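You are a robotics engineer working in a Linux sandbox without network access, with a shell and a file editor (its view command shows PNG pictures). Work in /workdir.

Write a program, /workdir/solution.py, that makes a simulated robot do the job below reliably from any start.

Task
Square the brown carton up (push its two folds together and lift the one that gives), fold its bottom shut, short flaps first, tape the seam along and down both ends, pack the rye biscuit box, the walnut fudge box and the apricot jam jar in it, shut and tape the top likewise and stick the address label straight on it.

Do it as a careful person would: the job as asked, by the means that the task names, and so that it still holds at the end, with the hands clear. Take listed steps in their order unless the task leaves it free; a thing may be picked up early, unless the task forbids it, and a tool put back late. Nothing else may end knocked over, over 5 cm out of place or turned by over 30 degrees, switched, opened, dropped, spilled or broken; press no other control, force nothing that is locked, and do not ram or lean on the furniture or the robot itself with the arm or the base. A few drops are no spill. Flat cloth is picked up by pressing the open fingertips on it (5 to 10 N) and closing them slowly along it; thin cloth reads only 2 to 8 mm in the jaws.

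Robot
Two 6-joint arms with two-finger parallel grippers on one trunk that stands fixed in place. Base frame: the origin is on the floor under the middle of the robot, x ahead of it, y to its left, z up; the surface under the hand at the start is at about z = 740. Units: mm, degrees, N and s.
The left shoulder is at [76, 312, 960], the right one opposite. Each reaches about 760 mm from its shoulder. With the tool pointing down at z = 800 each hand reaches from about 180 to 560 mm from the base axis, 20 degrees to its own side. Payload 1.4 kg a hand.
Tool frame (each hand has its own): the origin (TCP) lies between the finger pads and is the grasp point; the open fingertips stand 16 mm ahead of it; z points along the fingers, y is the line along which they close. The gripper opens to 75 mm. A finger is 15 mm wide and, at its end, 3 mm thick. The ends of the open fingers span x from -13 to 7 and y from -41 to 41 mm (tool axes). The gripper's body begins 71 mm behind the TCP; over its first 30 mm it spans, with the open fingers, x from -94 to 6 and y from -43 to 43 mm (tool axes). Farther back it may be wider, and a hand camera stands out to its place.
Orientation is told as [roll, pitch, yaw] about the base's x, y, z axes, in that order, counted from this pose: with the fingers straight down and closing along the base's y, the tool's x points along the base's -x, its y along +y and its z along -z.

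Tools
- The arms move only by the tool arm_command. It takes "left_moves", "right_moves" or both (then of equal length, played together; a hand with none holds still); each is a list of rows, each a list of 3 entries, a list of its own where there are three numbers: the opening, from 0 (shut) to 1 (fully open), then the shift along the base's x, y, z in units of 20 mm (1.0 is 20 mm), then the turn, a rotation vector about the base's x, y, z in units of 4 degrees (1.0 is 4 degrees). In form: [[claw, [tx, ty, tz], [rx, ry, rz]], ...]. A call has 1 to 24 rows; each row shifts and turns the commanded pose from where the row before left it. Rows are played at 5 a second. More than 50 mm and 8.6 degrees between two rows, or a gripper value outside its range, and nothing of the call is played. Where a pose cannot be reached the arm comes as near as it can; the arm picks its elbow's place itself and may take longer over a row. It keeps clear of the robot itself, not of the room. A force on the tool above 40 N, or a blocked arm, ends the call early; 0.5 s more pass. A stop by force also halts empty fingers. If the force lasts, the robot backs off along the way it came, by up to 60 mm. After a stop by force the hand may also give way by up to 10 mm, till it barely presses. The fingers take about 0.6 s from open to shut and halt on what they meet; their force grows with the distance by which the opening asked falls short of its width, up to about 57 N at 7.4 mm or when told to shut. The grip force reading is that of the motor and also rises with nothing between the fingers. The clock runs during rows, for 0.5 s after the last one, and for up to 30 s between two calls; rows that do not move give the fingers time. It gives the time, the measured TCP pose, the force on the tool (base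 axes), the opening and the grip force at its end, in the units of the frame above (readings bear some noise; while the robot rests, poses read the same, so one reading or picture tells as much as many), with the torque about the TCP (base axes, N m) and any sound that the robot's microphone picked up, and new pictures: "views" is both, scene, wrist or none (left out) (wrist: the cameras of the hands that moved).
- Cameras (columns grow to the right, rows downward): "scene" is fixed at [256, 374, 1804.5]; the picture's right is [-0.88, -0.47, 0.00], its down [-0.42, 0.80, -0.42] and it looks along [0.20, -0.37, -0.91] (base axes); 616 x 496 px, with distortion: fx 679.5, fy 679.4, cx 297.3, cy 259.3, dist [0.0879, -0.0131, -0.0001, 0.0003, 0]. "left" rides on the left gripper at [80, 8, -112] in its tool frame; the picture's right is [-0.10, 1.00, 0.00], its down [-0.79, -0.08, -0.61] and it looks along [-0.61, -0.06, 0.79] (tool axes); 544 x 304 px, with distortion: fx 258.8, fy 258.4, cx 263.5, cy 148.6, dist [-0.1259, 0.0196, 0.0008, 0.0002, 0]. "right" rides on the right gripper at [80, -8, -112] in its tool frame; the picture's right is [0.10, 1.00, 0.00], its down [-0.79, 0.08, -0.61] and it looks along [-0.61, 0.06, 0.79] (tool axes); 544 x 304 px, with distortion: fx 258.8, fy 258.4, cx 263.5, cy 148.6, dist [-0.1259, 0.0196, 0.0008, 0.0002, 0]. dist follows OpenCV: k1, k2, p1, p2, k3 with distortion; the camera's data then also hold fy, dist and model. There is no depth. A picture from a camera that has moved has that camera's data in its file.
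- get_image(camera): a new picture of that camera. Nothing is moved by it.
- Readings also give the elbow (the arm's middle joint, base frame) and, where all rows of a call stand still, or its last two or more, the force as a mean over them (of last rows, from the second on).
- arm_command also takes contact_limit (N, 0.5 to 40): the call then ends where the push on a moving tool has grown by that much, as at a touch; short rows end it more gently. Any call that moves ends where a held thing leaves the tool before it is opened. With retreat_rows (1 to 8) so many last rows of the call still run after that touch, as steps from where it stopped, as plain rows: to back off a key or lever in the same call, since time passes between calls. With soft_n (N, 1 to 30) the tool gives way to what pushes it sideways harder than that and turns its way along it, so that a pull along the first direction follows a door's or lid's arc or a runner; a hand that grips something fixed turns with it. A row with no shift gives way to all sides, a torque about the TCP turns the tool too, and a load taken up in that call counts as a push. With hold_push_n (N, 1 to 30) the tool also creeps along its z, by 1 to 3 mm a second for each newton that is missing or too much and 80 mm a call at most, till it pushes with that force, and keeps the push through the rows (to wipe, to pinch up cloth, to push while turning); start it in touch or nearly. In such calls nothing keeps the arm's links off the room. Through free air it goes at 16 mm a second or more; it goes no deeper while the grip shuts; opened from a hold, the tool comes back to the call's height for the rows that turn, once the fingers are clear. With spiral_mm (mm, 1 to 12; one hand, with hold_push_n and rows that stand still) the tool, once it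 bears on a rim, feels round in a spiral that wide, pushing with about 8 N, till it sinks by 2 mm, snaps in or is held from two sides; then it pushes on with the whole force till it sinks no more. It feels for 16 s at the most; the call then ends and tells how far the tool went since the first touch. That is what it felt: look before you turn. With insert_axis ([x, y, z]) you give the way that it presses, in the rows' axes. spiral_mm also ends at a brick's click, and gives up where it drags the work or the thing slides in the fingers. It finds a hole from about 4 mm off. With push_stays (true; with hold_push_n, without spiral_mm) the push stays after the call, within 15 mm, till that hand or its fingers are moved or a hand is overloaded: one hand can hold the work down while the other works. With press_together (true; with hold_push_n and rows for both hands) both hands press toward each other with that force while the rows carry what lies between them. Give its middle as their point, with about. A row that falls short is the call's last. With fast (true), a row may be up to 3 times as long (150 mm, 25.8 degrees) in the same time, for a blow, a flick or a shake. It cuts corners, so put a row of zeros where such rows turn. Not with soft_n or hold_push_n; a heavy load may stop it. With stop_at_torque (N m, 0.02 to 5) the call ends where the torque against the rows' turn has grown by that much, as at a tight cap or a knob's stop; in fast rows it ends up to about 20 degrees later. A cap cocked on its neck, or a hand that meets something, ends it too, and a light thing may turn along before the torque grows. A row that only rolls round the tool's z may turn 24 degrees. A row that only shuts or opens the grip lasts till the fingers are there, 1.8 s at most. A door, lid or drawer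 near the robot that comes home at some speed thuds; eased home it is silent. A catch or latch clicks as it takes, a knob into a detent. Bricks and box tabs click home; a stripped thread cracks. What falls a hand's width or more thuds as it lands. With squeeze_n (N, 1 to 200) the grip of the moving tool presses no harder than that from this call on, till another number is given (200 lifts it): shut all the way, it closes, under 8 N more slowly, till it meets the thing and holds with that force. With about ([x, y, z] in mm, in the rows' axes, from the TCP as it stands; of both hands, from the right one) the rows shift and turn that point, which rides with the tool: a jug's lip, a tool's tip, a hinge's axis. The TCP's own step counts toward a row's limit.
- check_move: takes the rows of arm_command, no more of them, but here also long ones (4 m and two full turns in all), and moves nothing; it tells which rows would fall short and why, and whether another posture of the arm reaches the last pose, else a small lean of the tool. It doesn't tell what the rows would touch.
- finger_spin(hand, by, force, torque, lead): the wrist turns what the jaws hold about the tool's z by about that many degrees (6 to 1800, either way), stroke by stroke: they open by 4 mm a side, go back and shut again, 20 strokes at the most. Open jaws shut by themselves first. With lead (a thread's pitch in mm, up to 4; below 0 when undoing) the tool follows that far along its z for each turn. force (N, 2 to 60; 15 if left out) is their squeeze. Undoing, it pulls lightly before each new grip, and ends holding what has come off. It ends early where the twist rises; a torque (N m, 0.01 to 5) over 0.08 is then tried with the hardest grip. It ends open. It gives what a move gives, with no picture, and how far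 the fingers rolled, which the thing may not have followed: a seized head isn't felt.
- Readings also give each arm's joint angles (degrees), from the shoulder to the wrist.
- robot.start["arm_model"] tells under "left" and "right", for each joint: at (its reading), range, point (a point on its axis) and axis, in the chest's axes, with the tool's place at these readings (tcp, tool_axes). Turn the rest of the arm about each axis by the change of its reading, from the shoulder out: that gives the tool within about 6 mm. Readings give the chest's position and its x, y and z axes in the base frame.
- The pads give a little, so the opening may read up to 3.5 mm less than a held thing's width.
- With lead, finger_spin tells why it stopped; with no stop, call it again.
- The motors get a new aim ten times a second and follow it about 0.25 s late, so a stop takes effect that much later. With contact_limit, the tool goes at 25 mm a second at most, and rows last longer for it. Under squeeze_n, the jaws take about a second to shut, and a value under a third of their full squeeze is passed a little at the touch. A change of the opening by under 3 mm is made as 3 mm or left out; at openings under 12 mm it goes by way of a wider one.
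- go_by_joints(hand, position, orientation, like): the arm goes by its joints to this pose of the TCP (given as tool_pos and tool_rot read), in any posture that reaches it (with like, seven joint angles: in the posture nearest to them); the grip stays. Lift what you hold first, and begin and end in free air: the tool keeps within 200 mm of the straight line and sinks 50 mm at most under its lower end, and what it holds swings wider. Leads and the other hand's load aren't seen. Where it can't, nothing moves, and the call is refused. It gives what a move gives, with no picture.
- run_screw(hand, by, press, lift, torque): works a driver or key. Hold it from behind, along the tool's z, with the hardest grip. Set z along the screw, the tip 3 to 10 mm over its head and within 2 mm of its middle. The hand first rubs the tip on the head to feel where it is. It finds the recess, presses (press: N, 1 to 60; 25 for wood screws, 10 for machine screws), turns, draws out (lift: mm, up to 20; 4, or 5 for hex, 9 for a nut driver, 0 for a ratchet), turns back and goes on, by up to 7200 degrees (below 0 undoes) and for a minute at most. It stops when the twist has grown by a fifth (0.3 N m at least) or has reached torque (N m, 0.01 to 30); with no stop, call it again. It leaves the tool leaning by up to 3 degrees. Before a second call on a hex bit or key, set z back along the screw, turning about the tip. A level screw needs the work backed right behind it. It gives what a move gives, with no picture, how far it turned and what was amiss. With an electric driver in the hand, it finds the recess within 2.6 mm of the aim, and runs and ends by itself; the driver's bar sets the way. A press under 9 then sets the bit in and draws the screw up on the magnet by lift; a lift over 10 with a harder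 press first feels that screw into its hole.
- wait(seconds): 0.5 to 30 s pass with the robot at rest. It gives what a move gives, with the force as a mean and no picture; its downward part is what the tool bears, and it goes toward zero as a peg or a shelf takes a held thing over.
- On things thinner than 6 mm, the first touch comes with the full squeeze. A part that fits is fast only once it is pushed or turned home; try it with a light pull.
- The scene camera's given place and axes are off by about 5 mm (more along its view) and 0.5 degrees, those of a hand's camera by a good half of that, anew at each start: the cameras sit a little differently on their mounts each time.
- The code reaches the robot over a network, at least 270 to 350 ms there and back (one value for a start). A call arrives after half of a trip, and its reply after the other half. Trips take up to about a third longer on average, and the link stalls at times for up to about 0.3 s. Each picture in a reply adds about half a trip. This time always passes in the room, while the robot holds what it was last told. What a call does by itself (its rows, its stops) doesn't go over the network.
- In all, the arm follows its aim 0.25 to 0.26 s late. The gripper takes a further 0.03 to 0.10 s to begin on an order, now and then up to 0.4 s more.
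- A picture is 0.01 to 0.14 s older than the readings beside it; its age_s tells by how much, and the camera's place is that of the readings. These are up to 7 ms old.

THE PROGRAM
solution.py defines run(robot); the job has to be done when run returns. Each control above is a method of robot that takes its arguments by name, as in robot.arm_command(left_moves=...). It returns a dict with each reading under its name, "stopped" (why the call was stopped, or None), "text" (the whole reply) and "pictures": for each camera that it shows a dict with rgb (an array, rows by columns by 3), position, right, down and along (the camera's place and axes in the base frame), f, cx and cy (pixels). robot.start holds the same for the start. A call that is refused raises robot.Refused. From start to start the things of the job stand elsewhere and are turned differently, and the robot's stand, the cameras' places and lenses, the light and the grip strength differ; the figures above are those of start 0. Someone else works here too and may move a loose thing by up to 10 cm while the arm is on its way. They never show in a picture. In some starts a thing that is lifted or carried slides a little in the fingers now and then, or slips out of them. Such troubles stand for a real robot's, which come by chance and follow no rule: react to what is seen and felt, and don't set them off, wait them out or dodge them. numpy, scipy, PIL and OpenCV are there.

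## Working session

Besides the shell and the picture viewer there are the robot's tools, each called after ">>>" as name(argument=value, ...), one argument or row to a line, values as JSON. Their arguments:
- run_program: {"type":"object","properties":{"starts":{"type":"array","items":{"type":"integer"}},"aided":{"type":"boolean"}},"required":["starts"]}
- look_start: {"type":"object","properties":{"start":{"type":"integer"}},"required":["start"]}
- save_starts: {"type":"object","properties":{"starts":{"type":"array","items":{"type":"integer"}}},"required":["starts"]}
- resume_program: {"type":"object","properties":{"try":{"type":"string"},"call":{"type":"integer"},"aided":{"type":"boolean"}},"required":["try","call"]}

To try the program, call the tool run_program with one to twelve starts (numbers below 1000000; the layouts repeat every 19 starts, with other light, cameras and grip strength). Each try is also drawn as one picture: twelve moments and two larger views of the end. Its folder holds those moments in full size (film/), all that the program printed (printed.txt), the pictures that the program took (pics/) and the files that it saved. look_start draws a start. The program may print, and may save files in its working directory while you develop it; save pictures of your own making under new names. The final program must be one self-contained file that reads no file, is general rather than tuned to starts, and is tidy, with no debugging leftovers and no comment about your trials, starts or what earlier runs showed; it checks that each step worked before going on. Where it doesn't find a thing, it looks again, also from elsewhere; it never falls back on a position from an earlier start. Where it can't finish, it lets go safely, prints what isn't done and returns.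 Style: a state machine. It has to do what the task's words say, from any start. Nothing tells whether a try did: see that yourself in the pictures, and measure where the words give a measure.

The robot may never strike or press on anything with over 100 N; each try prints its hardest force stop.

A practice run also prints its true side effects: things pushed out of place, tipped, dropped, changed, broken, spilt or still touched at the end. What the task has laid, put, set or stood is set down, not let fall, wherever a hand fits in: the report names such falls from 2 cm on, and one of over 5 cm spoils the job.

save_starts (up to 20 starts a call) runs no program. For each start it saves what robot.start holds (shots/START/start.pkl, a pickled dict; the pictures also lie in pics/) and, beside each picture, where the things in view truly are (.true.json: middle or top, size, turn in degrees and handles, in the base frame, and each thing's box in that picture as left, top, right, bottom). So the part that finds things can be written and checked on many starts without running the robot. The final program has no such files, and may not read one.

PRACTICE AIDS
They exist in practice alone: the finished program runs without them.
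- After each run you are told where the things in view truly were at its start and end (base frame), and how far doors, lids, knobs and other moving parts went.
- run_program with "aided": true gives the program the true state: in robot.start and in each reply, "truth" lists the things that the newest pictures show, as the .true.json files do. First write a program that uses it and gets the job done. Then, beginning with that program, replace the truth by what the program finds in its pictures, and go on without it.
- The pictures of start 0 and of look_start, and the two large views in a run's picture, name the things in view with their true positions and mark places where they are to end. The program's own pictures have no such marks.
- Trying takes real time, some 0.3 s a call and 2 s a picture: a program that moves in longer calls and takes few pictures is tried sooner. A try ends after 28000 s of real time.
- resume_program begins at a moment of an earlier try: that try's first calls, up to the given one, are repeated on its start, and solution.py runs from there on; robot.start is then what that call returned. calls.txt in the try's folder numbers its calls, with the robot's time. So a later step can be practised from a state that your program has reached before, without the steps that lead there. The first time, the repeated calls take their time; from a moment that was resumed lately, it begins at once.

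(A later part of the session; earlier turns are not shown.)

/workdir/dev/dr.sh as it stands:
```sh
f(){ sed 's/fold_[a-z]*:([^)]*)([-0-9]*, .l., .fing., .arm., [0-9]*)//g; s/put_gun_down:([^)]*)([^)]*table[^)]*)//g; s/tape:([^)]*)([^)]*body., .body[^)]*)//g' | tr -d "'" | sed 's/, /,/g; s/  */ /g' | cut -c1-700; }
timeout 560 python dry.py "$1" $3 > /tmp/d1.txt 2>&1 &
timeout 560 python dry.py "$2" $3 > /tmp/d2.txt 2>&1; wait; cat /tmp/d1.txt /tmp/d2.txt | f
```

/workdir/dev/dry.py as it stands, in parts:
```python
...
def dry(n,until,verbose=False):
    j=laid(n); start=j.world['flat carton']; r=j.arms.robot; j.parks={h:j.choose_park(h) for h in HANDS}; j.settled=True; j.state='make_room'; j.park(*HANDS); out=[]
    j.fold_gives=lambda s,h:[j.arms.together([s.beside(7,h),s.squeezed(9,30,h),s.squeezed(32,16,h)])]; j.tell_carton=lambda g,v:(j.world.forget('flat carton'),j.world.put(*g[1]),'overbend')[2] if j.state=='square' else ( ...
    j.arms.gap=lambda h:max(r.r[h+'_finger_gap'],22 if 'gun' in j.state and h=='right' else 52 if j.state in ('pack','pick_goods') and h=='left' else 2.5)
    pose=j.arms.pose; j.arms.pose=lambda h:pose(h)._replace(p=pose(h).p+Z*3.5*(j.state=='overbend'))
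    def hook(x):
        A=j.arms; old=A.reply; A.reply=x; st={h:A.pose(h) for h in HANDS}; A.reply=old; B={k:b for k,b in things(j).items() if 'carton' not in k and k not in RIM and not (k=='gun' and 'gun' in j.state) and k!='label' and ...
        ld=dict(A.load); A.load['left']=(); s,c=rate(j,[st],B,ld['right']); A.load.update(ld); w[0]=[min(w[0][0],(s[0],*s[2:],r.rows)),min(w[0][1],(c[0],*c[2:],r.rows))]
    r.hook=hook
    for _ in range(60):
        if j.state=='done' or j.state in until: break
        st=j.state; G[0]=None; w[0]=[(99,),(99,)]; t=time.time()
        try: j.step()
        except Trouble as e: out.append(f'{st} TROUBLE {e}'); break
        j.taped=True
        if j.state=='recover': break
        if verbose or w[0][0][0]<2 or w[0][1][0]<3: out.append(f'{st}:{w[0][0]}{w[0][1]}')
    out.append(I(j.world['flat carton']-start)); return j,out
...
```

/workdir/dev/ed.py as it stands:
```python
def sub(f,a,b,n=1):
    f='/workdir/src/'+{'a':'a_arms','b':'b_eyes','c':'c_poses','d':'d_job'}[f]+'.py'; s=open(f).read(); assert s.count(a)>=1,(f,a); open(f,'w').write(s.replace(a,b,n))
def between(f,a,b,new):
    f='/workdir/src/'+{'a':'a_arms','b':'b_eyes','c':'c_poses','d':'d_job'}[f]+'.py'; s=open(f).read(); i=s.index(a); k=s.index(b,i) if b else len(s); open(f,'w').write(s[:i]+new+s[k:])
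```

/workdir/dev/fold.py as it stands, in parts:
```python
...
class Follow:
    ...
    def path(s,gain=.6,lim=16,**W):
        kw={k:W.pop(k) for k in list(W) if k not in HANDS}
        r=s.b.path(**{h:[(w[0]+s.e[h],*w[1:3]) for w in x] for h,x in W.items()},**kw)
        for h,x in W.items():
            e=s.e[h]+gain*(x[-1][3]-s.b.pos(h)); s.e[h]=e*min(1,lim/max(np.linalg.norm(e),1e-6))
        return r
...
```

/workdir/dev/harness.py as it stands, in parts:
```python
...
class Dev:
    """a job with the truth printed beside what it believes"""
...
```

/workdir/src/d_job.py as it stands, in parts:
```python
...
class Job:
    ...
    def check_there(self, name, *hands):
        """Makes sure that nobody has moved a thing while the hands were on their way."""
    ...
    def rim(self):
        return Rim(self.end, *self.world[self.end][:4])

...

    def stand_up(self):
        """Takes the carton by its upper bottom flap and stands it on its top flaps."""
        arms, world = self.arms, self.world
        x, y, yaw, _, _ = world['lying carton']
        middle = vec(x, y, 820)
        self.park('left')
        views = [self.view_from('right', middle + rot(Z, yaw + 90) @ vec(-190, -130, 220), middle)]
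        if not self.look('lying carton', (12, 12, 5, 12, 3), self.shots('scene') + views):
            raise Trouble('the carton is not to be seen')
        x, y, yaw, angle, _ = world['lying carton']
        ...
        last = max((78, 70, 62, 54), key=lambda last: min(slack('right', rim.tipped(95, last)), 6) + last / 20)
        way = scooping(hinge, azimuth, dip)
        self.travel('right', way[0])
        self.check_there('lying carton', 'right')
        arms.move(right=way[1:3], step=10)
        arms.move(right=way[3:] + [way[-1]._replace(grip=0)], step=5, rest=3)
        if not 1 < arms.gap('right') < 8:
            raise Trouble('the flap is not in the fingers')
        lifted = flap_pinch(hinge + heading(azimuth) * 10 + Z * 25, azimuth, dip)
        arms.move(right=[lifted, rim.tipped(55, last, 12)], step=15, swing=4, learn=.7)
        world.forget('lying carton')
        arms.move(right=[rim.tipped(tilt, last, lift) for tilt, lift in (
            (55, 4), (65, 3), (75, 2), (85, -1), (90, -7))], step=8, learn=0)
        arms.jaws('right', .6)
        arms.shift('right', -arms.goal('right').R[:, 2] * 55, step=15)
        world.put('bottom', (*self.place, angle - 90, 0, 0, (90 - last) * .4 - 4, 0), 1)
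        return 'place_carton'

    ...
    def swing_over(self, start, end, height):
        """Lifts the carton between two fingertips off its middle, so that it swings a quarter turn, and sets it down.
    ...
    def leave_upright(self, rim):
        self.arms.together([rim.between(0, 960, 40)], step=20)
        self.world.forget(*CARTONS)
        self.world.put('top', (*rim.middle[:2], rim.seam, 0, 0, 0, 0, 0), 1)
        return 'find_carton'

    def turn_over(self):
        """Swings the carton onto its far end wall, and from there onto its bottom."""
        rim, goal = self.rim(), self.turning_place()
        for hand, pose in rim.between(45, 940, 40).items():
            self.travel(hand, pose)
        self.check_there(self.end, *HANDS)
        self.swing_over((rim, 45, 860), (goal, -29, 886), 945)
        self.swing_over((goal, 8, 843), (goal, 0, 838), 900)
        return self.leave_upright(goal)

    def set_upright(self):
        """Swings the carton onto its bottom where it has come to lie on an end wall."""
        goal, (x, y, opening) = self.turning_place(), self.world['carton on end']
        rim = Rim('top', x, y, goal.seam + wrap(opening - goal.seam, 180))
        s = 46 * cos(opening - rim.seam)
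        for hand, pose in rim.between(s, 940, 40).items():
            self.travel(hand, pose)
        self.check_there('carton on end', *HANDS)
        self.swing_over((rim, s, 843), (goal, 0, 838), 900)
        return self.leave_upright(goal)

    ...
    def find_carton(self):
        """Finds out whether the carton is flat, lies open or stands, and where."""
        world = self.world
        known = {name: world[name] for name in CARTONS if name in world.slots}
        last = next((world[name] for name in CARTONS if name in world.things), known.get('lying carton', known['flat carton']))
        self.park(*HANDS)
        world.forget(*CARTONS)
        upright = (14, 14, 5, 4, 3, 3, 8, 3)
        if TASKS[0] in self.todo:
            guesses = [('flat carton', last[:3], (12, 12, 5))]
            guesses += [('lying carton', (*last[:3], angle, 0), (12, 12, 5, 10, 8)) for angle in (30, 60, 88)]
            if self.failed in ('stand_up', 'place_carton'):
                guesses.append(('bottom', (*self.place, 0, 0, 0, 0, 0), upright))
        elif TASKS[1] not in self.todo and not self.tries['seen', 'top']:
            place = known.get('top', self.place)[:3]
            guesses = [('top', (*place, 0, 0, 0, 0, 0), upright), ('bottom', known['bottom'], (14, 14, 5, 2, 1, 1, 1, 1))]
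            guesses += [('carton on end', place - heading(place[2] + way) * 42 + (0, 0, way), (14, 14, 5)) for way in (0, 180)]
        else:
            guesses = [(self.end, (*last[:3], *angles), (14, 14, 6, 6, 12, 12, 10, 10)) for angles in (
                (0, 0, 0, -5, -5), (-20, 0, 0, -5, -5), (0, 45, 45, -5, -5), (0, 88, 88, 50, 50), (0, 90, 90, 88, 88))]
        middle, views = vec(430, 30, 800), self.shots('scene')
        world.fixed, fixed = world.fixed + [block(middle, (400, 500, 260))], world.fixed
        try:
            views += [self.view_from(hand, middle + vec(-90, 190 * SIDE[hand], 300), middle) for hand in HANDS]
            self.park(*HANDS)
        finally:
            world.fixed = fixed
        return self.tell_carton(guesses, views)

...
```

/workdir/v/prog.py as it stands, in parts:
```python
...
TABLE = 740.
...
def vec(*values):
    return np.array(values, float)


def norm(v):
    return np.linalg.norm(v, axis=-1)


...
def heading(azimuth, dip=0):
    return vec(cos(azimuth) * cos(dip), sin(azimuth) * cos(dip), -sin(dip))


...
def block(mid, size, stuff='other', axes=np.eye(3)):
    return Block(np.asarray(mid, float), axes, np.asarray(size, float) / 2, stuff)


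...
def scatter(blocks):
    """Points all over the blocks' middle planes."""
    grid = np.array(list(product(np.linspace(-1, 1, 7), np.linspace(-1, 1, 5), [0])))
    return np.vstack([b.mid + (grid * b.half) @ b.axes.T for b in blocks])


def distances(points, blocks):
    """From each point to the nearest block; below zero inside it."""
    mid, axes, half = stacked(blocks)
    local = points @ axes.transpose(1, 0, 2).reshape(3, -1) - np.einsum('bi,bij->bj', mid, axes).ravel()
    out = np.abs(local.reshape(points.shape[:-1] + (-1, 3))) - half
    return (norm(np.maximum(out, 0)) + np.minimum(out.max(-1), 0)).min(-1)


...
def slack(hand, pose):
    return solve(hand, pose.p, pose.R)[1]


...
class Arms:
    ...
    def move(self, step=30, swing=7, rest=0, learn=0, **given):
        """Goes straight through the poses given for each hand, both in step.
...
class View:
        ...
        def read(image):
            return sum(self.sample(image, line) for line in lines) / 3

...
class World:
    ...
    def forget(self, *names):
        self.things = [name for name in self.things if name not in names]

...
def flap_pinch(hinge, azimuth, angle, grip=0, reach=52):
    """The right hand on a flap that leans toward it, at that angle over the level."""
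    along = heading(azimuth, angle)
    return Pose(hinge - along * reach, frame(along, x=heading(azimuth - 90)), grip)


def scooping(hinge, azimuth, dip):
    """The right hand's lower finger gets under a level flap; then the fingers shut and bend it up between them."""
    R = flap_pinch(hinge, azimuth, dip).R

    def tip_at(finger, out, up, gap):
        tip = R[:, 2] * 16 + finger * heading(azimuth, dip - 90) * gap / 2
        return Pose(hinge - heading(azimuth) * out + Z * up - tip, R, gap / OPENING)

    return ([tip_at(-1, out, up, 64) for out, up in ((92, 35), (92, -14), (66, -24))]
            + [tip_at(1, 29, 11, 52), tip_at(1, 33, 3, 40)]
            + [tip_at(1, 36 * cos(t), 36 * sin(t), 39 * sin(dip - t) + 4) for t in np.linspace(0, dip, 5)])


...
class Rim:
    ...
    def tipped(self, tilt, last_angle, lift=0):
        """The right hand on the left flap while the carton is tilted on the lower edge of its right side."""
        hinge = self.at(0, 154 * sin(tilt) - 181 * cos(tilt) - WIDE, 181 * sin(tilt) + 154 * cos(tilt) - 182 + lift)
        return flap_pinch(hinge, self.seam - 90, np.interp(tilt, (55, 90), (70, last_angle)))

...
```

>>> resume_program(
  try="136_start91",
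  call=89,
  aided=true,
)

```text
start 91: the program ran to its end; ended at 280 s after 22 calls; force stops 0; side effects: none; picture: runs/139_start91/film.png
truly, at the start (base frame, mm): rye biscuit box middle [504.0, 308.0, 760.0], turned -102.0 degrees; brown carton inside top [446.0, 91.0, 818.0], turned -120.0 degrees; walnut fudge box middle [378.0, 300.0, 758.0], turned 173.0 degrees; apricot jam jar middle [596.0, 356.0, 765.0], turned -113.0 degrees; address label middle [534.0, -203.0, 815.0], turned -93.0 degrees; brown carton back bottom flap middle [334.0, -17.0, 751.0], turned to 0.0 degrees (shut 90.0, open 0.0); brown carton right bottom flap middle [325.0, -41.0, 744.0], turned to -0.0 degrees (shut 90.0, open 0.0); brown carton back wall middle [413.0, -62.0, 751.0], turned to 178.0 degrees (shut 90.0, open 0.0); brown carton front bottom flap middle [408.0, 113.0, 742.0], turned to 0.0 degrees (shut 90.0, open 0.0); brown carton back top flap middle [492.0, -108.0, 751.0], turned to 0.0 degrees (shut 90.0, open 0.0); brown carton left bottom flap middle [424.0, 133.0, 748.0], turned to 0.0 degrees (shut 90.0, open 0.0); brown carton left wall middle [500.0, 89.0, 748.0], turned to 2.0 degrees (shut 90.0, open 0.0); brown carton front top flap middle [567.0, 22.0, 742.0], turned to 0.0 degrees (shut 90.0, open 0.0); label feeder middle [564.0, -204.0, 777.0], turned -93.0 degrees; brown carton left top flap middle [576.0, 46.0, 748.0], turned to 0.0 degrees (shut 90.0, open 0.0)
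truly, at the end (base frame, mm): brown carton middle [371.0, -70.0, 894.0], turned -42.0 degrees; rye biscuit box middle [504.0, 308.0, 760.0], turned -102.0 degrees; brown carton inside top [413.0, -1.0, 934.0], turned -42.0 degrees; walnut fudge box middle [378.0, 300.0, 758.0], turned 173.0 degrees; apricot jam jar middle [596.0, 356.0, 765.0], turned -113.0 degrees; address label middle [586.0, -192.0, 815.0], turned -111.0 degrees; brown carton back bottom flap middle [461.0, 41.0, 978.0], turned to 22.0 degrees (shut 90.0, open 0.0); brown carton right bottom flap middle [483.0, -63.0, 1010.0], turned to -1.2 degrees (shut 90.0, open 0.0); brown carton back wall middle [490.0, 28.0, 894.0], turned to 98.3 degrees (shut 90.0, open 0.0); brown carton left bottom flap middle [340.0, 66.0, 942.0], turned to 0.0 degrees (shut 90.0, open 0.0); brown carton front bottom flap middle [352.0, -45.0, 980.0], turned to 1.1 degrees (shut 90.0, open 0.0); brown carton right wall middle [502.0, -85.0, 928.0], turned to 81.7 degrees (shut 90.0, open 0.0); brown carton left wall middle [359.0, 44.0, 860.0], turned to 81.7 degrees (shut 90.0, open 0.0); brown carton back top flap middle [508.0, 4.0, 808.0], turned to 1.4 degrees (shut 90.0, open 0.0); brown carton left top flap middle [378.0, 21.0, 778.0], turned to 1.1 degrees (shut 90.0, open 0.0); brown carton front top flap middle [390.0, -94.0, 808.0], turned to -1.1 degrees (shut 90.0, open 0.0)
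truly, parts that move: brown carton back bottom flap turns from 90 (shut) to 0 (open) degrees: 0 at the start, -24.6 to 49.1 on the way, 22 at the end; brown carton right bottom flap turns from 90 (shut) to 0 (open) degrees: -0 at the start, -3 to -0 on the way, -1.2 at the end; brown carton back wall turns from 90 (shut) to 0 (open) degrees: 178 at the start, 45 to 178 on the way, 98.3 at the end; brown carton front bottom flap turns from 90 (shut) to 0 (open) degrees: 0 at the start, 0 to 1.1 on the way, 1.1 at the end; brown carton back top flap turns from 90 (shut) to 0 (open) degrees: 0 at the start, 0 to 8.5 on the way, 1.4 at the end; brown carton left bottom flap turns from 90 (shut) to 0 (open) degrees: 0 at the start, 0 to 0 on the way, 0 at the end; brown carton left wall turns from 90 (shut) to 0 (open) degrees: 2 at the start, 2 to 135 on the way, 81.7 at the end; brown carton front top flap turns from 90 (shut) to 0 (open) degrees: 0 at the start, -1.4 to 0.1 on the way, -1.1 at the end
 [93] look lying c 0.50 true(413,-36,-121,92,0) err(1,6,2,1,2) s50/104 r128/269
   [100] ['stopped in row 6 (right hand): the held thing left the tool; the commanded pose is now the']
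111 place_carton; todo ['square the carton up', 'fold and tape the bottom', 'pack the rye biscuit box', 'pack the walnut fudge box', 'pack the apricot jam jar', 'fold and tape the top', 'put the tape gun back', 'stick the label on'] 34s cpu 2
```

>>> resume_program(
  try="136_start95",
  call=249,
  aided=true,
)

```text
start 95: the program ran to its end; ended at 832 s after 68 calls; force stops 0; side effects: none; picture: runs/140_start95/film.png
truly, at the start (base frame, mm): brown carton middle [464.0, -26.0, 742.0], turned -94.0 degrees; rye biscuit box middle [474.0, 175.0, 760.0], turned -97.0 degrees; brown carton inside top [417.0, -23.0, 818.0], turned -94.0 degrees; walnut fudge box middle [352.0, 171.0, 758.0], turned -72.0 degrees; apricot jam jar middle [603.0, 167.0, 765.0], turned -63.0 degrees; address label middle [590.0, -358.0, 815.0], turned -83.0 degrees; brown carton back bottom flap middle [364.0, -169.0, 751.0], turned to 0.0 degrees (shut 90.0, open 0.0); brown carton back wall middle [455.0, -175.0, 751.0], turned to 178.0 degrees (shut 90.0, open 0.0); brown carton front bottom flap middle [373.0, -20.0, 742.0], turned to 0.0 degrees (shut 90.0, open 0.0); brown carton left bottom flap middle [379.0, 5.0, 748.0], turned to 0.0 degrees (shut 90.0, open 0.0); brown carton back top flap middle [546.0, -181.0, 751.0], turned to 0.0 degrees (shut 90.0, open 0.0); brown carton left wall middle [466.0, 0.0, 748.0], turned to 2.0 degrees (shut 90.0, open 0.0); brown carton front top flap middle [555.0, -31.0, 742.0], turned to 0.0 degrees (shut 90.0, open 0.0); brown carton left top flap middle [553.0, -6.0, 748.0], turned to 0.0 degrees (shut 90.0, open 0.0); label feeder middle [621.0, -355.0, 777.0], turned -83.0 degrees; red tape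 gun middle [463.0, -523.0, 769.0], turned 8.0 degrees
truly, at the end (base frame, mm): brown carton middle [416.0, -47.0, 795.0], turned 151.0 degrees; rye biscuit box middle [475.0, 264.0, 760.0], turned -98.0 degrees; brown carton inside top [453.0, 20.0, 748.0], turned 151.0 degrees; walnut fudge box middle [352.0, 171.0, 758.0], turned -72.0 degrees; apricot jam jar middle [603.0, 167.0, 765.0], turned -63.0 degrees; address label middle [590.0, -358.0, 815.0], turned -83.0 degrees; red tape gun middle [458.0, -547.0, 769.0], turned 37.0 degrees; label feeder middle [621.0, -355.0, 777.0], turned -83.0 degrees
truly, parts that move: brown carton back bottom flap turns from 90 (shut) to 0 (open) degrees: 0 at the start, -35.8 to 90.9 on the way, 90 at the end; brown carton back wall turns from 90 (shut) to 0 (open) degrees: 178 at the start, 45 to 178 on the way, 91 at the end; brown carton front bottom flap turns from 90 (shut) to 0 (open) degrees: 0 at the start, -10.4 to 90.4 on the way, 90 at the end; brown carton left bottom flap turns from 90 (shut) to 0 (open) degrees: 0 at the start, 0 to 126.1 on the way, 89.7 at the end; brown carton back top flap turns from 90 (shut) to 0 (open) degrees: 0 at the start, -80.3 to 4.9 on the way, -43.2 at the end; brown carton left wall turns from 90 (shut) to 0 (open) degrees: 2 at the start, 2 to 135 on the way, 89 at the end; brown carton front top flap turns from 90 (shut) to 0 (open) degrees: 0 at the start, -14.6 to 9.8 on the way, 3.8 at the end; brown carton left top flap turns from 90 (shut) to 0 (open) degrees: 0 at the start, 0 to 5.3 on the way, 1.3 at the end
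 [258] look top NO true(445,-70,61,1,1,-,1,1) err(21,90,89,-1,-1,-,-1,-1) s59/198 l22/275 r0/218 l75/272 r32/252 s57/241
 [258] look bottom NO true(-,-,-,-,-,-,-,-) err(-,-,-,-,-,-,-,-) s36/224 l10/254 r1/192 l42/233 r6/216 s10/220
 [258] look carton  0.42 true(378,-34,61) err(112,36,-89) s69/149 l91/273 r83/166 l92/269 r86/165 s58/149
 [258] look carton  0.51 true(378,-34,61) err(48,69,-89) s98/161 l98/264 r96/164
258 set_upright; 279 find_carton;  [288] look top 0.43 true(440,-14,150,1,1,1,1,1) err(11,4,0,1,0,0,2,0) s66/242 l151/273 r111/243
 [288] look bottom 0.48 true(-,-,-,-,-,-,-,-) err(-,-,-,-,-,-,-,-) s57/220 l40/261 r33/199 l164/323 r88/203 s69/165
 [288] look carton  NO true(403,-80,150) err(86,52,-3) s48/147 l70/282 r45/185 l90/289 r57/172 s14/140
 [288] look carton  NO true(403,-80,150) err(16,98,-3) s40/157 l93/317 r38/198 l94/304 r63/186 s17/154
288 turn_over;    [301] ['stopped in row 7 (right hand): the arm was blocked (hand on something outside); the comman']
turn_over: stopped in row 7 (right hand): the arm was blocked (hand on something outside); the commanded pose is now the measured one
  TROUBLE 301  ## box(9,-128,181,-1,90,90,90,-)
302 recover; 308 find_carton;  [317] look top 0.43 true(452,20,151,1,1,1,-43,4) err(12,1,1,0,-2,1,49,1) s82/184 l115/251 r85/197
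 [317] look bottom 0.38 true(-,-,-,-,-,-,-,-) err(-,-,-,-,-,-,-,-) s50/161 l90/267 r21/181 l93/266 r23/191 s36/155
 [317] look carton  NO true(416,-47,151) err(73,19,-4) s61/151 l40/289 r22/162 l40/282 r44/182 s18/149
 [317] look carton  NO true(416,-47,151) err(3,65,-4) s52/148 l41/232 r27/142 l50/299 r49/174 s4/161
317 place_carton; todo ['pack the rye biscuit box', 'pack the walnut fudge box', 'pack the apricot jam jar', 'fold and tape the top', 'put the tape gun back', 'stick the label on'] 151s cpu 63
```

```bash
cd /workdir; cut -c1-330 runs/139_start91/log.txt; cat /tmp/dry_all.txt
```

```text
90 stand_up t241 |r (292,-28,960) e(1,1,0) F(-2,-4,-2) g75 
 [93] look lying c 0.50 true(413,-36,-121,92,0) err(1,6,2,1,2) s50/104 r128/269
94 stand_up t246 |r (301,37,963) e(0,1,0) F(-1,-5,-2) g64  ## at(-10,-61,742) tilt0 {'right wall': 92, 'back wall': 88, 'left wall': 92} up(47,1,76)
98 stand_up t250 |r (322,24,902) e(-1,1,-2) F(0,5,0) g64 
101 stand_up t262 |r (338,11,943) e(0,-4,10) F(-6,3,8) g7 
104 stand_up t269 |r (394,-49,1033) e(-4,-7,-4) F(-4,-2,-3) g3  ## at(-66,-212,890) tilt76 {'right wall': 103, 'back wall': 77, 'right top fl': -11, 'left wall': 103}
106 stand_up t275 |r (480,87,987) e(12,9,22) F(0,0,18) g3  ## at(2,-60,935) tilt113 {'back bottom ': 49, 'right wall': 84, 'back wall': 96, 'right top fl': -12, 'back top fla': 8, 'left wall': 84} up(-9,89,9)
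108 stand_up t277 |r (468,81,967) e(0,2,1) F(-1,0,2) g45  ## at(-4,-114,912) tilt101 {'back bottom ': 22, 'right wall': 82, 'back wall': 98, 'left wall': 82} up(1,85,29)
110 stand_up t280 |r (456,63,1018) e(-2,1,0) F(-1,0,1) g45  ## at(9,-112,894) tilt93 {'back bottom ': 22, 'right wall': 82, 'back wall': 98, 'left wall': 82} up(-2,81,40)
take_label: the fingers catch the feeder
0 1 [454. 40. 150.] 3132 r(474,175,-97)0 w(352,171,-72)0 pick_goods:(1,l,6,1930)(41,l,fing,table,1921) w(412,261,-72)0 (0,0,0) r(474,265,-97) w(412,261,-72)
take_label: the fingers catch the feeder
2 1 [435. 15. 148.5] 3020 (0,0,0)
take_label: the fingers catch the feeder
4 1 [435. 48. 153.] 3190 w(269,373,120)6 r(388,397,87)0 a(472,416,-69)0 tape:(13,r,6,1127)(-1,l,upper,arm,1309) turn_over:(8,l,4,1476)(1,r,cam,feeder,1605) (-11,31,-19) r(388,457,87) w(269,433,120) a(472,476,-69)
take_label: the fingers catch the feeder
6 1 [435. 40. 150.] 3081 r(452,360,74)0 (0,0,0) r(452,450,74)
take_label: the fingers catch the feeder
8 1 [410. 22. 150.] 3204 r(366,346,100)0 a(466,367,-105)0 tape:(16,l,4,1313)(-5,r,wrist,body,1254) w(228,386,-2)30 w(258,386,-27)0 fold_short:(16,l,3,2370)(-17,l,cam,body,2366) (35,50,-10) r(336,436,125) w(258,386,-27) a(466,427,-105)
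take_label: the fingers catch the feeder
10 1 [435. 15. 148.5] 2928 (0,0,0)
take_label: the fingers catch the feeder
12 1 [448. 32. 150.] 3057 r(523,358,-103)0 (-45,8,-28) r(523,448,-78)
take_label: the fingers catch the feeder
14 1 [416. -10. 144.] 3335 w(223,294,-80)6 r(333,250,-179)6 a(456,313,-113)0 make_room:(7,l,4,171)(-5,l,fing,body,71) (49,89,-17) r(393,430,-179) w(253,384,-80) a(516,403,-113)
take_label: the fingers catch the feeder
16 1 [435. 15. 148.5] 3030 make_room:(16,r,4,29)(1,r,fing,feeder,83) (-4,-31,11)
take_label: the fingers catch the feeder
18 1 [429. 55. 150.] 3027 overbend:(15,l,4,193)(-1,r,fing,feeder,124) tape:(9,r,6,911)(-1,l,upper,arm,1093) (0,0,0)
take_label: the fingers catch the feeder
1 1 [410. 5. 144.] 3208 r(361,370,61)0 a(464,309,-80)0 tape:(16,l,4,1322)(-1,r,wrist,body,1264) w(221,379,-113)12 pick_goods:(13,l,4,1996)(2,l,fing,body,2017) w(251,379,-113)0 (22,95,24) r(331,400,61) w(251,379,-113) a(524,369,-80)
take_label: the fingers catch the feeder
3 1 [435. 15. 148.5] 2926 (0,0,0)
take_label: the fingers catch the feeder
5 1 [410. 5. 144.] 3201 r(416,293,-73)0 a(513,317,-59)0 tape:(13,r,6,1108)(1,r,wrist,body,1288) (30,37,10) r(386,383,-73) a(513,347,-59)
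take_label: the fingers catch the feeder
7 1 [435. 15. 148.5] 3051 w(305,212,-80)0 r(400,240,-90)0 (0,0,0) r(400,300,-90) w(275,242,-105)
take_label: the fingers catch the feeder
9 1 [435. 32. 150.] 3172 r(463,439,-89)0 a(556,412,-73)0 (-17,36,-16) r(463,499,-89) a(586,412,-73)
take_label: the fingers catch the feeder
11 1 [435. 15. 148.5] 2930 (0,0,0)
take_label: the fingers catch the feeder
13 1 [435. 22. 150.] 2991 (0,0,0)
take_label: the fingers catch the feeder
15 1 [435. 15. 148.5] 2954 (0,0,0)
take_label: the fingers catch the feeder
17 1 [435. 40. 150.] 3107 (-4,-5,6)
```

View /workdir/runs/139_start91/film.png

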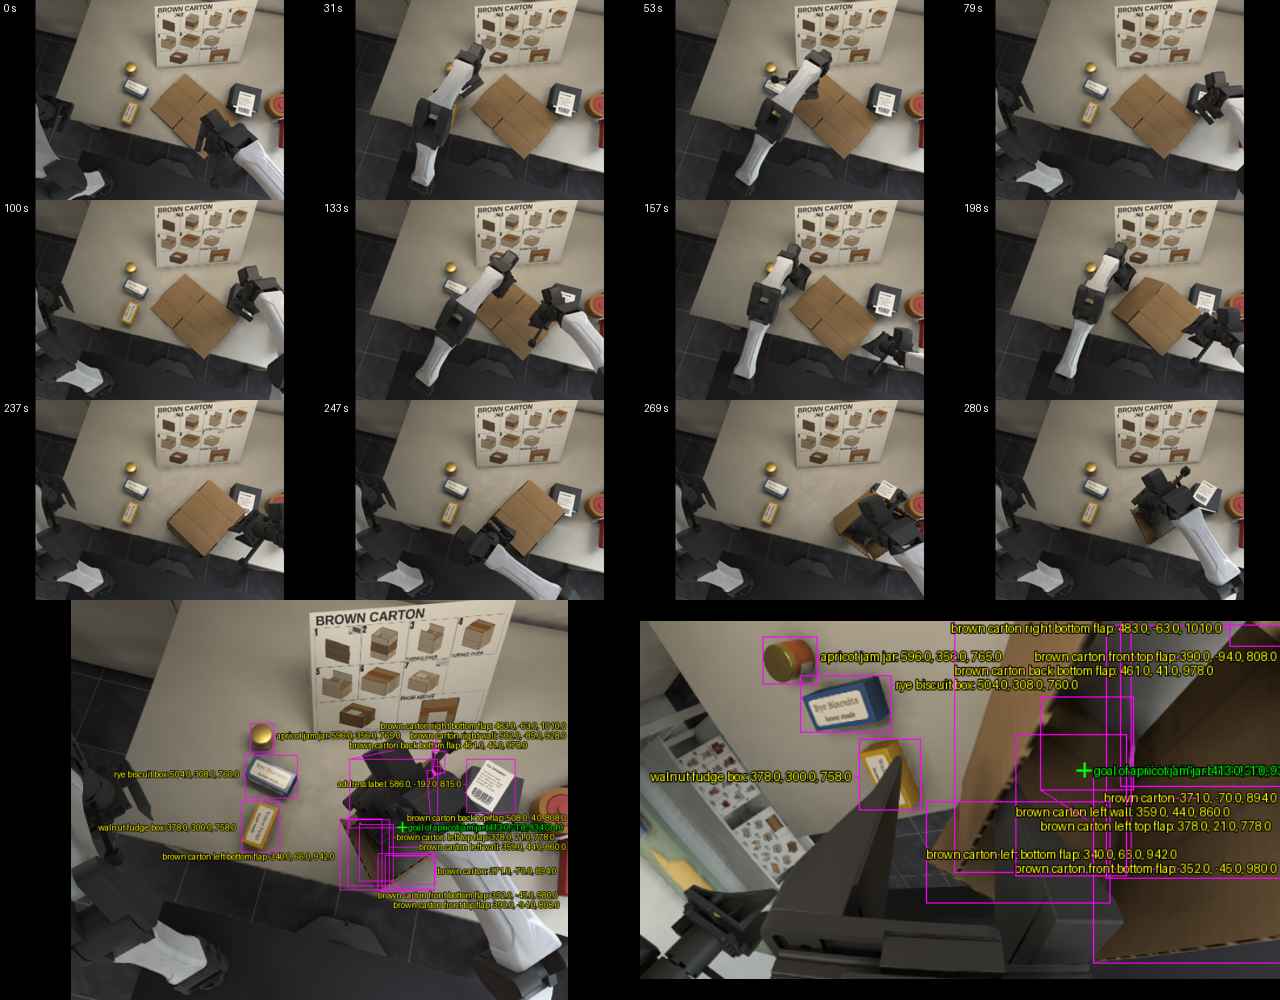

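```bash
cd /workdir/dev; cat > e.py <<'EOF'
from ed import *
sub('d',"""        lifted = flap_pinch(hinge + heading(azimuth) * 10 + Z * 25, azimuth, dip)
        arms.move(right=[lifted, rim.tipped(55, last, 12)], step=15, swing=4, learn=.7)
""","""        hinge = hinge + heading(azimuth) * 10
        way = [hanging(at) for at in self.hanging_way(vec(*hinge[:2], azimuth), rim)]
        arms.move(right=[flap_pinch(hinge + Z * 25, azimuth, dip), *way, rim.tipped(55, last, 12)],
                  step=15, swing=4, learn=.7)
""")
sub('d',"    def stand_up(self):\n","""    def hanging_way(self, start, rim):
        \"\"\"The places and turns by which the hanging carton gets round the other things to the rim's place.\"\"\"
        blocks, end = self.world.blocks(*CARTONS), vec(*rim.at(0, -55, 0)[:2], rim.seam - 90)
        feet = scatter([block((5, 0, 0), (160, 202, 1))])

        def merit(aside):
            via = (start + end) / 2 + aside
            way = np.vstack([np.linspace(start, via, 5)[2:], np.linspace(via, end, 5)[1:]])
            clear = min(distances(vec(x, y, TABLE + 25) + feet @ rot(Z, yaw).T, blocks).min() for x, y, yaw in way)
            return min(clear, 4 * slack('right', hanging(via)), 30) - norm(aside) / 12

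        return start, (start + end) / 2 + max(product((0, -30, -60, 30), (0, 30, 60, 90, -30), (0, -25, 25)), key=merit)

    def stand_up(self):
""")
sub('c',"def scooping(","""def hanging(place):
    \"\"\"The right hand on the flap from which the carton hangs just over the table.\"\"\"
    return flap_pinch(vec(*place[:2], TABLE + 248), place[2], 70)


def scooping(""")
sub('d',"""        self.world.put('top', (*rim.middle[:2], rim.seam, 0, 0, 0, 0, 0), 1)
        return 'find_carton'
""","""        self.world.put('top', (*rim.middle[:2], rim.seam, 0, 0, 0, 0, 0), 1)
        return 'place_carton'
""")
sub('d',"""        self.swing_over((goal, 8, 843), (goal, 0, 838), 900)
        return self.leave_upright(goal)
""","""        self.end = 'top'
        self.swing_over((goal, 8, 843), (goal, 0, 838), 900)
        return self.leave_upright(goal)
""")
sub('d',"""        self.check_there('carton on end', *HANDS)
""","""        self.check_there('carton on end', *HANDS)
        self.end = 'top'
""")
between('d',"            place = known.get('top', self.place)[:3]\n","        else:\n            guesses = [(self.end","""            place = known.get('top', self.place)[:3]
            guesses = [('carton on end', place - heading(place[2] + way) * 42 + Z * way, (14, 14, 5)) for way in (0, 180)]
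            guesses.append(('top', (*place, 0, 0, 0, 0, 0), upright) if self.end == 'top'
                           else ('bottom', known['bottom'], (14, 14, 5, 2, 1, 1, 1, 1)))
""")
s=open('dry.py').read()
s=s.replace("and h=='left' else 2.5)","and h=='left' else 0 if 'label' in j.state else 2.5)")
s=s.replace("    pose=j.arms.pose;","    hw=j.hanging_way; j.hanging_way=lambda s,k:(lambda o:(out.append('via'+I(o[0])+I(o[1]-(o[0]+vec(*k.at(0,-55,0)[:2],k.seam-90))/2)),o)[1])(hw(s,k))\n    pose=j.arms.pose;")
open('dry.py','w').write(s)
EOF
python e.py; bash dr.sh "range(0,19,2)" "range(1,19,2)" place_carton | grep -o "^[0-9]* \|via.*" | paste - - | cut -c1-200
```

```text
0 	via(419,-54,-4)(0,0,0) (0,0,0) r(474,265,-97)
2 	via(348,23,4)(0,0,0) (0,0,0)
4 	via(321,91,-14)(0,0,0) (-11,31,-19) r(388,457,87) w(269,433,120) a(472,476,-69)
6 	via(341,91,-9)(0,0,0) (0,0,0) r(452,450,74)
8 	via(309,120,-5)(0,0,0) stand_up:(1,r,4,436)(9,r,fing,body,412) (35,50,-10) r(336,436,125) a(466,427,-105)
10 	via(433,-74,9)(0,0,0) (0,0,0)
12 	via(384,34,-2)(0,0,0) (-45,8,-28) r(523,448,-78)
14 	via(326,30,-10)(0,0,0) (49,89,-17) r(393,430,-179) w(253,384,-80) a(516,403,-113)
16 	via(315,40,-11)(0,0,0) (-4,-31,11)
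18 	via(316,42,3)(0,0,0) (0,0,0)
1 	via(311,111,-5)(0,0,0) (22,95,24) r(331,400,61) a(524,369,-80)
3 	via(311,-12,-17)(0,0,0) (0,0,0)
5 	via(316,6,-10)(0,0,0) (30,37,10) r(386,383,-73) a(513,347,-59)
7 	via(316,-66,0)(0,0,0) (0,0,0) r(400,300,-90) w(275,242,-105)
9 	via(391,107,-9)(0,0,0) stand_up:(0,r,4,452)(42,l,upper,body,403) (-17,36,-16) r(463,499,-89) a(586,412,-73)
11 	via(312,1,-18)(0,0,0) (0,0,0)
13 	via(308,-15,-27)(0,0,0) stand_up:(1,r,4,294)(21,r,fing,body,259) (0,0,0)
15 	via(374,-42,-30)(0,0,0) (0,0,0)
17 	via(298,-6,-25)(0,0,0) (-4,-5,6)
```

```bash
cd /workdir/dev; cat > e.py <<'EOF'
from ed import *
between('d',"    def hanging_way(","    def stand_up(self):\n","")
between('d',"        way = [hanging(at) for at","        world.forget('lying carton')\n","""        lifted, hanging = flap_pinch(hinge + Z * 25, azimuth, dip), flap_pinch(vec(*hinge[:2], TABLE + 248), azimuth, 70)
        arms.move(right=[lifted, hanging, rim.tipped(55, last, 12)], step=15, swing=4, learn=.7)
""")
between('c',"def hanging(","def scooping(","")
s=open('dry.py').read()
i=s.index("    hw=j.hanging_way"); k=s.index("    pose=j.arms.pose;"); open('dry.py','w').write(s[:i]+s[k:])
EOF
python e.py; bash dr.sh "[15]" "[9]"
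cat > ../solution.py <<'EOF'
import sys; sys.path.insert(0,'/workdir/dev')
from harness import *
def run(robot): Dev(robot,spy=('stand_up',)).run(most=90,troubles=4)
EOF
cat > res.sh <<'EOF'
for d in /workdir/runs/$1_start*; do echo "== $(basename $d) L$(( ${d##*start} % 19 ))"; grep -v "held thing left the tool" $d/printed.txt | sed -E 's/[0-9]+ (make_room|square|overbend|stand_up|place_carton|turn_gun|spread|fold_short|fold_long|hold_flaps|fetch_gun|tape|put_gun_down|check_seam|turn_over|pick_goods|pack|return_gun|take_label|lay_label|press_label|stop|done); //g' | grep -v "taped True" | cut -c1-${2:-260}; done
EOF
```

```text
15 0 [435. 15. 148.5] 3242 stop:(1,l,4,3192)(42,l,upper,body,3187) (0,0,0)
9 0 [435. 32. 150.] 3455 r(463,439,-89)0 a(556,412,-73)0 stand_up:(0,r,4,452)(42,l,upper,body,403) stop:(1,l,4,3408)(42,l,upper,body,3403) (-17,36,-16) r(463,499,-89) a(586,412,-73)
```

>>> run_program(
  starts=[99,100,101,102,103,104,105,106,107,110,113,114],
  aided=true,
)

```text
start 99: the program ran to its end; ended at 1645 s after 677 calls; force stops 0; side effects: none; picture: runs/141_start99/film.png
truly, at the start (base frame, mm): brown carton middle [410.0, 197.0, 742.0], turned -85.0 degrees; rye biscuit box middle [388.0, 397.0, 760.0], turned 87.0 degrees; brown carton inside top [363.0, 193.0, 818.0], turned -85.0 degrees; walnut fudge box middle [269.0, 373.0, 758.0], turned 120.0 degrees; apricot jam jar middle [472.0, 416.0, 765.0], turned -69.0 degrees; address label middle [440.0, -148.0, 815.0], turned -90.0 degrees; brown carton back bottom flap middle [332.0, 40.0, 751.0], turned to 0.0 degrees (shut 90.0, open 0.0); brown carton left bottom flap middle [321.0, 215.0, 748.0], turned to 0.0 degrees (shut 90.0, open 0.0); brown carton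 back wall middle [423.0, 48.0, 751.0], turned to 178.0 degrees (shut 90.0, open 0.0); brown carton left wall middle [408.0, 222.0, 748.0], turned to 2.0 degrees (shut 90.0, open 0.0); brown carton front bottom flap middle [319.0, 189.0, 742.0], turned to 0.0 degrees (shut 90.0, open 0.0); brown carton left top flap middle [495.0, 230.0, 748.0], turned to 0.0 degrees (shut 90.0, open 0.0); brown carton front top flap middle [501.0, 205.0, 742.0], turned to 0.0 degrees (shut 90.0, open 0.0); brown carton back top flap middle [514.0, 56.0, 751.0], turned to 0.0 degrees (shut 90.0, open 0.0); label feeder middle [471.0, -148.0, 777.0], turned -90.0 degrees; parcel leaflet middle [691.0, 33.0, 873.0], turned -95.0 degrees
truly, at the end (base frame, mm): brown carton middle [402.0, -25.0, 795.0], turned 154.0 degrees; address label middle [428.0, 5.0, 850.0], turned -115.0 degrees; red tape gun middle [397.0, -349.0, 769.0], turned 14.0 degrees; label feeder middle [471.0, -149.0, 777.0], turned -90.0 degrees
truly, parts that move: brown carton back bottom flap turns from 90 (shut) to 0 (open) degrees: 0 at the start, -28 to 90.7 on the way, 90 at the end; brown carton left bottom flap turns from 90 (shut) to 0 (open) degrees: 0 at the start, -0.4 to 107.7 on the way, 89.7 at the end; brown carton back wall turns from 90 (shut) to 0 (open) degrees: 178 at the start, 45 to 178 on the way, 89.2 at the end; brown carton left wall turns from 90 (shut) to 0 (open) degrees: 2 at the start, 2 to 135 on the way, 90.8 at the end; brown carton front bottom flap turns from 90 (shut) to 0 (open) degrees: 0 at the start, -23 to 90.4 on the way, 90 at the end; brown carton left top flap turns from 90 (shut) to 0 (open) degrees: 0 at the start, -2 to 102.1 on the way, 89.8 at the end;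 brown carton front top flap turns from 90 (shut) to 0 (open) degrees: 0 at the start, -10.8 to 90.4 on the way, 90.1 at the end; brown carton back top flap turns from 90 (shut) to 0 (open) degrees: 0 at the start, -9.8 to 90.9 on the way, 90.1 at the end
: row 1 (row 1: the arm would meet']
231 find_carton;  [240] look bottom 0.31 true(398,37,170,-22,0,-1,-3,-7) err(33,0,-16,21,-3,1,-3,-5) s230/422 l32/275 r4/155 l66/260 r10/167 s27/394
 [240] look bottom NO true(-,-,-,-,-,-,-,-) err(-,-,-,-,-,-,-,-) s177/450 l30/315 r5/187 l45/314 r6/180 s47/390
 [240] look bottom NO true(-,-,-,-,-,-,-,-) err(-,-,-,-,-,-,-,-) s65/319 l26/306 r2/166 l43/261 r9/186 s11/301
 [240] look bottom NO true(-,-,-,-,-,-,-,-) err(-,-,-,-,-,-,-,-) s57/265 l7/262 r2/210 l48/285 r4/204 s8/258
240 place_carton; 245 true_up; 261 place_carton; 266 spread; 273 fold_short; 300 fold_long; 320 hold_flaps; 325 fetch_gun; 337 tape;   taped True
362 put_gun_down; 369 check_seam; 374 turn_over; 392 place_carton; 407 place_carton; 412 spread; 420 pick_goods;  [427] look rye bis 0.92 true(358,456,111) err(20,-6,-1) l40/40 s41/48
431 pack; 438 pick_goods;  [441] look walnut  0.64 true(267,430,120) err(20,-6,-2) l22/56 s46/54
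 [444] look walnut  0.67 true(267,430,120) err(22,-4,-2) l22/33 s0/0
448 pack; 455 pick_goods;  [458] look apricot 0.63 true(468,474,-69) err(21,-6,0) l21/35 s0/0
 [461] look apricot NO true(412,551,-72) err(77,-83,0) l0/61 s0/0 s0/0 l0/61 l0/61 s0/0
 [464] look apricot NO true(412,551,-72) err(77,-83,0) l0/33 s0/0 s0/0 l0/33 l0/33 s0/0
 [467] look apricot NO true(412,551,-72) err(77,-83,0) l0/38 s0/24 s0/24 l0/38 l0/38 s0/24
 [470] look apricot NO true(412,551,-72) err(77,-83,0) l0/35 s0/24 s0/24 l0/35 l0/35 s0/24
pick_goods: the apricot jam jar is not to be seen
  TROUBLE 470  ## box(19,-2,1,-1,-1,-,-10,-)
471 recover; 474 pick_goods;  [477] look apricot NO true(412,551,-72) err(77,-83,0) l0/33 s0/0 s0/0 l0/33 l0/33 s0/0
 [480] look apricot NO true(412,551,-72) err(77,-83,0) l0/38 s0/24 s0/24 l0/38 l0/38 s0/24
 [483] look apricot NO true(412,551,-72) err(77,-83,0) l0/35 s0/24 s0/24 l0/35 l0/35 s0/24
pick_goods: the apricot jam jar is not to be seen
  TROUBLE 483  ## box(19,-2,1,-1,-1,-,-10,-)
484 recover; 487 pick_goods;  [490] look apricot NO true(412,551,-72) err(77,-83,0) l0/33 s0/0 s0/0 l0/33 l0/33 s0/0
 [493] look apricot 0.56 true(412,551,-72) err(24,-11,0) l0/38 s0/24 s0/24 l0/38 l0/38 s0/24
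 [496] look apricot 0.84 true(412,551,-72) err(25,-7,0) l47/55 s0/0
500 pack; 507 pick_goods; 507 fold_short; 534 fold_long; 554 hold_flaps; 559 fetch_gun; 571 tape;   taped True
596 put_gun_down; 603 check_seam; 608 return_gun; 622 return_gun; 625 take_label; 635 lay_label; 653 press_label; 669 stop; 677 done; todo [] 1118s cpu 127

start 100: the program ran to its end; ended at 1375 s after 574 calls; force stops 0; side effects: none; picture: runs/141_start100/film.png
truly, at the start (base frame, mm): brown carton middle [350.0, 81.0, 742.0], turned -110.0 degrees; rye biscuit box middle [416.0, 293.0, 760.0], turned -73.0 degrees; brown carton inside top [306.0, 97.0, 818.0], turned -110.0 degrees; walnut fudge box middle [315.0, 315.0, 758.0], turned -76.0 degrees; apricot jam jar middle [513.0, 317.0, 765.0], turned -59.0 degrees; address label middle [439.0, -262.0, 815.0], turned -82.0 degrees; brown carton back wall middle [298.0, -60.0, 751.0], turned to 178.0 degrees (shut 90.0, open 0.0); brown carton back bottom flap middle [212.0, -28.0, 751.0], turned to 0.0 degrees (shut 90.0, open 0.0); brown carton back top flap middle [384.0, -91.0, 751.0], turned to 0.0 degrees (shut 90.0, open 0.0); brown carton front bottom flap middle [265.0, 113.0, 742.0], turned to 0.0 degrees (shut 90.0, open 0.0); brown carton left bottom flap middle [277.0, 135.0, 748.0], turned to 0.0 degrees (shut 90.0, open 0.0); brown carton left wall middle [359.0, 104.0, 748.0], turned to 2.0 degrees (shut 90.0, open 0.0); brown carton front top flap middle [436.0, 49.0, 742.0], turned to 0.0 degrees (shut 90.0, open 0.0); brown carton left top flap middle [441.0, 74.0, 748.0], turned to 0.0 degrees (shut 90.0, open 0.0); label feeder middle [469.0, -258.0, 777.0], turned -82.0 degrees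; parcel leaflet middle [660.0, 48.0, 873.0], turned -91.0 degrees
truly, at the end (base frame, mm): brown carton middle [371.0, -70.0, 795.0], turned 136.0 degrees; address label middle [401.0, -46.0, 850.0], turned -134.0 degrees; red tape gun middle [428.0, -459.0, 769.0], turned 0.0 degrees; label feeder middle [469.0, -258.0, 777.0], turned -82.0 degrees
truly, parts that move: brown carton back wall turns from 90 (shut) to 0 (open) degrees: 178 at the start, 45 to 178 on the way, 91.1 at the end; brown carton back bottom flap turns from 90 (shut) to 0 (open) degrees: 0 at the start, -31.2 to 90.9 on the way, 90 at the end; brown carton back top flap turns from 90 (shut) to 0 (open) degrees: 0 at the start, -9.8 to 90.8 on the way, 90.1 at the end; brown carton front bottom flap turns from 90 (shut) to 0 (open) degrees: 0 at the start, -8.4 to 90.4 on the way, 90 at the end; brown carton left bottom flap turns from 90 (shut) to 0 (open) degrees: 0 at the start, 0 to 124.3 on the way, 89.7 at the end; brown carton left wall turns from 90 (shut) to 0 (open) degrees: 2 at the start, 2 to 135 on the way, 88.9 at the end; brown carton front top flap turns from 90 (shut) to 0 (open) degrees: 0 at the start, -9.6 to 90.4 on the way, 90.1 at the end; brown carton left top flap turns from 90 (shut) to 0 (open) degrees: 0 at the start, -1.9 to 100.8 on the way, 89.8 at the end
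 survey fl(-6,8) fe(3,11) ry(-12,8) wa(-12,5) ap(-13,11) gu(5,13)
41 make_room; 79 make_room; 104 make_room; 104 square;  [133] look flat ca NO true(343,121,-88) err(-4,13,4) s84/267 l0/128 r0/81 l28/123 r0/83 s63/240
133 overbend; 145 stand_up;    [156] ['stopped in row 10 (right hand): the held thing left the tool; the commanded pose is now th']
166 place_carton; 171 turn_gun; 185 spread; 193 fold_short; 220 fold_long; 240 hold_flaps; 245 fetch_gun; 257 tape;   taped True
282 put_gun_down; 289 check_seam; 294 turn_over; 312 place_carton; 327 place_carton; 332 spread; 340 pick_goods; 351 pack; 358 pick_goods;    [368] ['stopped in row 6 (left hand): the held thing left the tool; the commanded pose is now the ']
pick_goods: stopped in row 6 (left hand): the held thing left the tool; the commanded pose is now the measured one
  TROUBLE 368  ## box(-3,-5,-2,1,-1,-,-10,-10)
369 recover; 372 pick_goods; 381 pack; 387 pick_goods; 397 pack; 404 pick_goods; 404 fold_short; 431 fold_long; 451 hold_flaps; 456 fetch_gun; 468 tape;   taped True
493 put_gun_down; 500 check_seam; 505 return_gun; 519 return_gun; 522 take_label; 532 lay_label; 550 press_label; 566 stop; 574 done; todo [] 954s cpu 70

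start 101: the program ran to its end; ended at 1340 s after 544 calls; force stops 0; side effects: none; picture: runs/141_start101/film.png
truly, at the start (base frame, mm): brown carton middle [398.0, 174.0, 742.0], turned -99.0 degrees; rye biscuit box middle [452.0, 360.0, 760.0], turned 74.0 degrees; brown carton inside top [352.0, 181.0, 818.0], turned -99.0 degrees; walnut fudge box middle [319.0, 391.0, 758.0], turned 123.0 degrees; apricot jam jar middle [542.0, 354.0, 765.0], turned -88.0 degrees; address label middle [516.0, -134.0, 815.0], turned -96.0 degrees; brown carton back bottom flap middle [284.0, 40.0, 751.0], turned to 0.0 degrees (shut 90.0, open 0.0); brown carton right bottom flap middle [284.0, 15.0, 744.0], turned to -0.0 degrees (shut 90.0, open 0.0); brown carton back wall middle [374.0, 26.0, 751.0], turned to 178.0 degrees (shut 90.0, open 0.0); brown carton right wall middle [370.0, 1.0, 744.0], turned to 2.0 degrees (shut 90.0, open 0.0); brown carton left bottom flap middle [316.0, 212.0, 748.0], turned to 0.0 degrees (shut 90.0, open 0.0); brown carton front bottom flap middle [308.0, 188.0, 742.0], turned to 0.0 degrees (shut 90.0, open 0.0); brown carton left wall middle [402.0, 198.0, 748.0], turned to 2.0 degrees (shut 90.0, open 0.0); brown carton back top flap middle [464.0, 11.0, 751.0], turned to 0.0 degrees (shut 90.0, open 0.0); brown carton right top flap middle [456.0, -13.0, 744.0], turned to -0.0 degrees (shut 90.0, open 0.0); brown carton left top flap middle [489.0, 184.0, 748.0], turned to 0.0 degrees (shut 90.0, open 0.0)
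truly, at the end (base frame, mm): brown carton middle [388.0, -22.0, 795.0], turned 144.0 degrees; address label middle [408.0, 9.0, 850.0], turned -127.0 degrees
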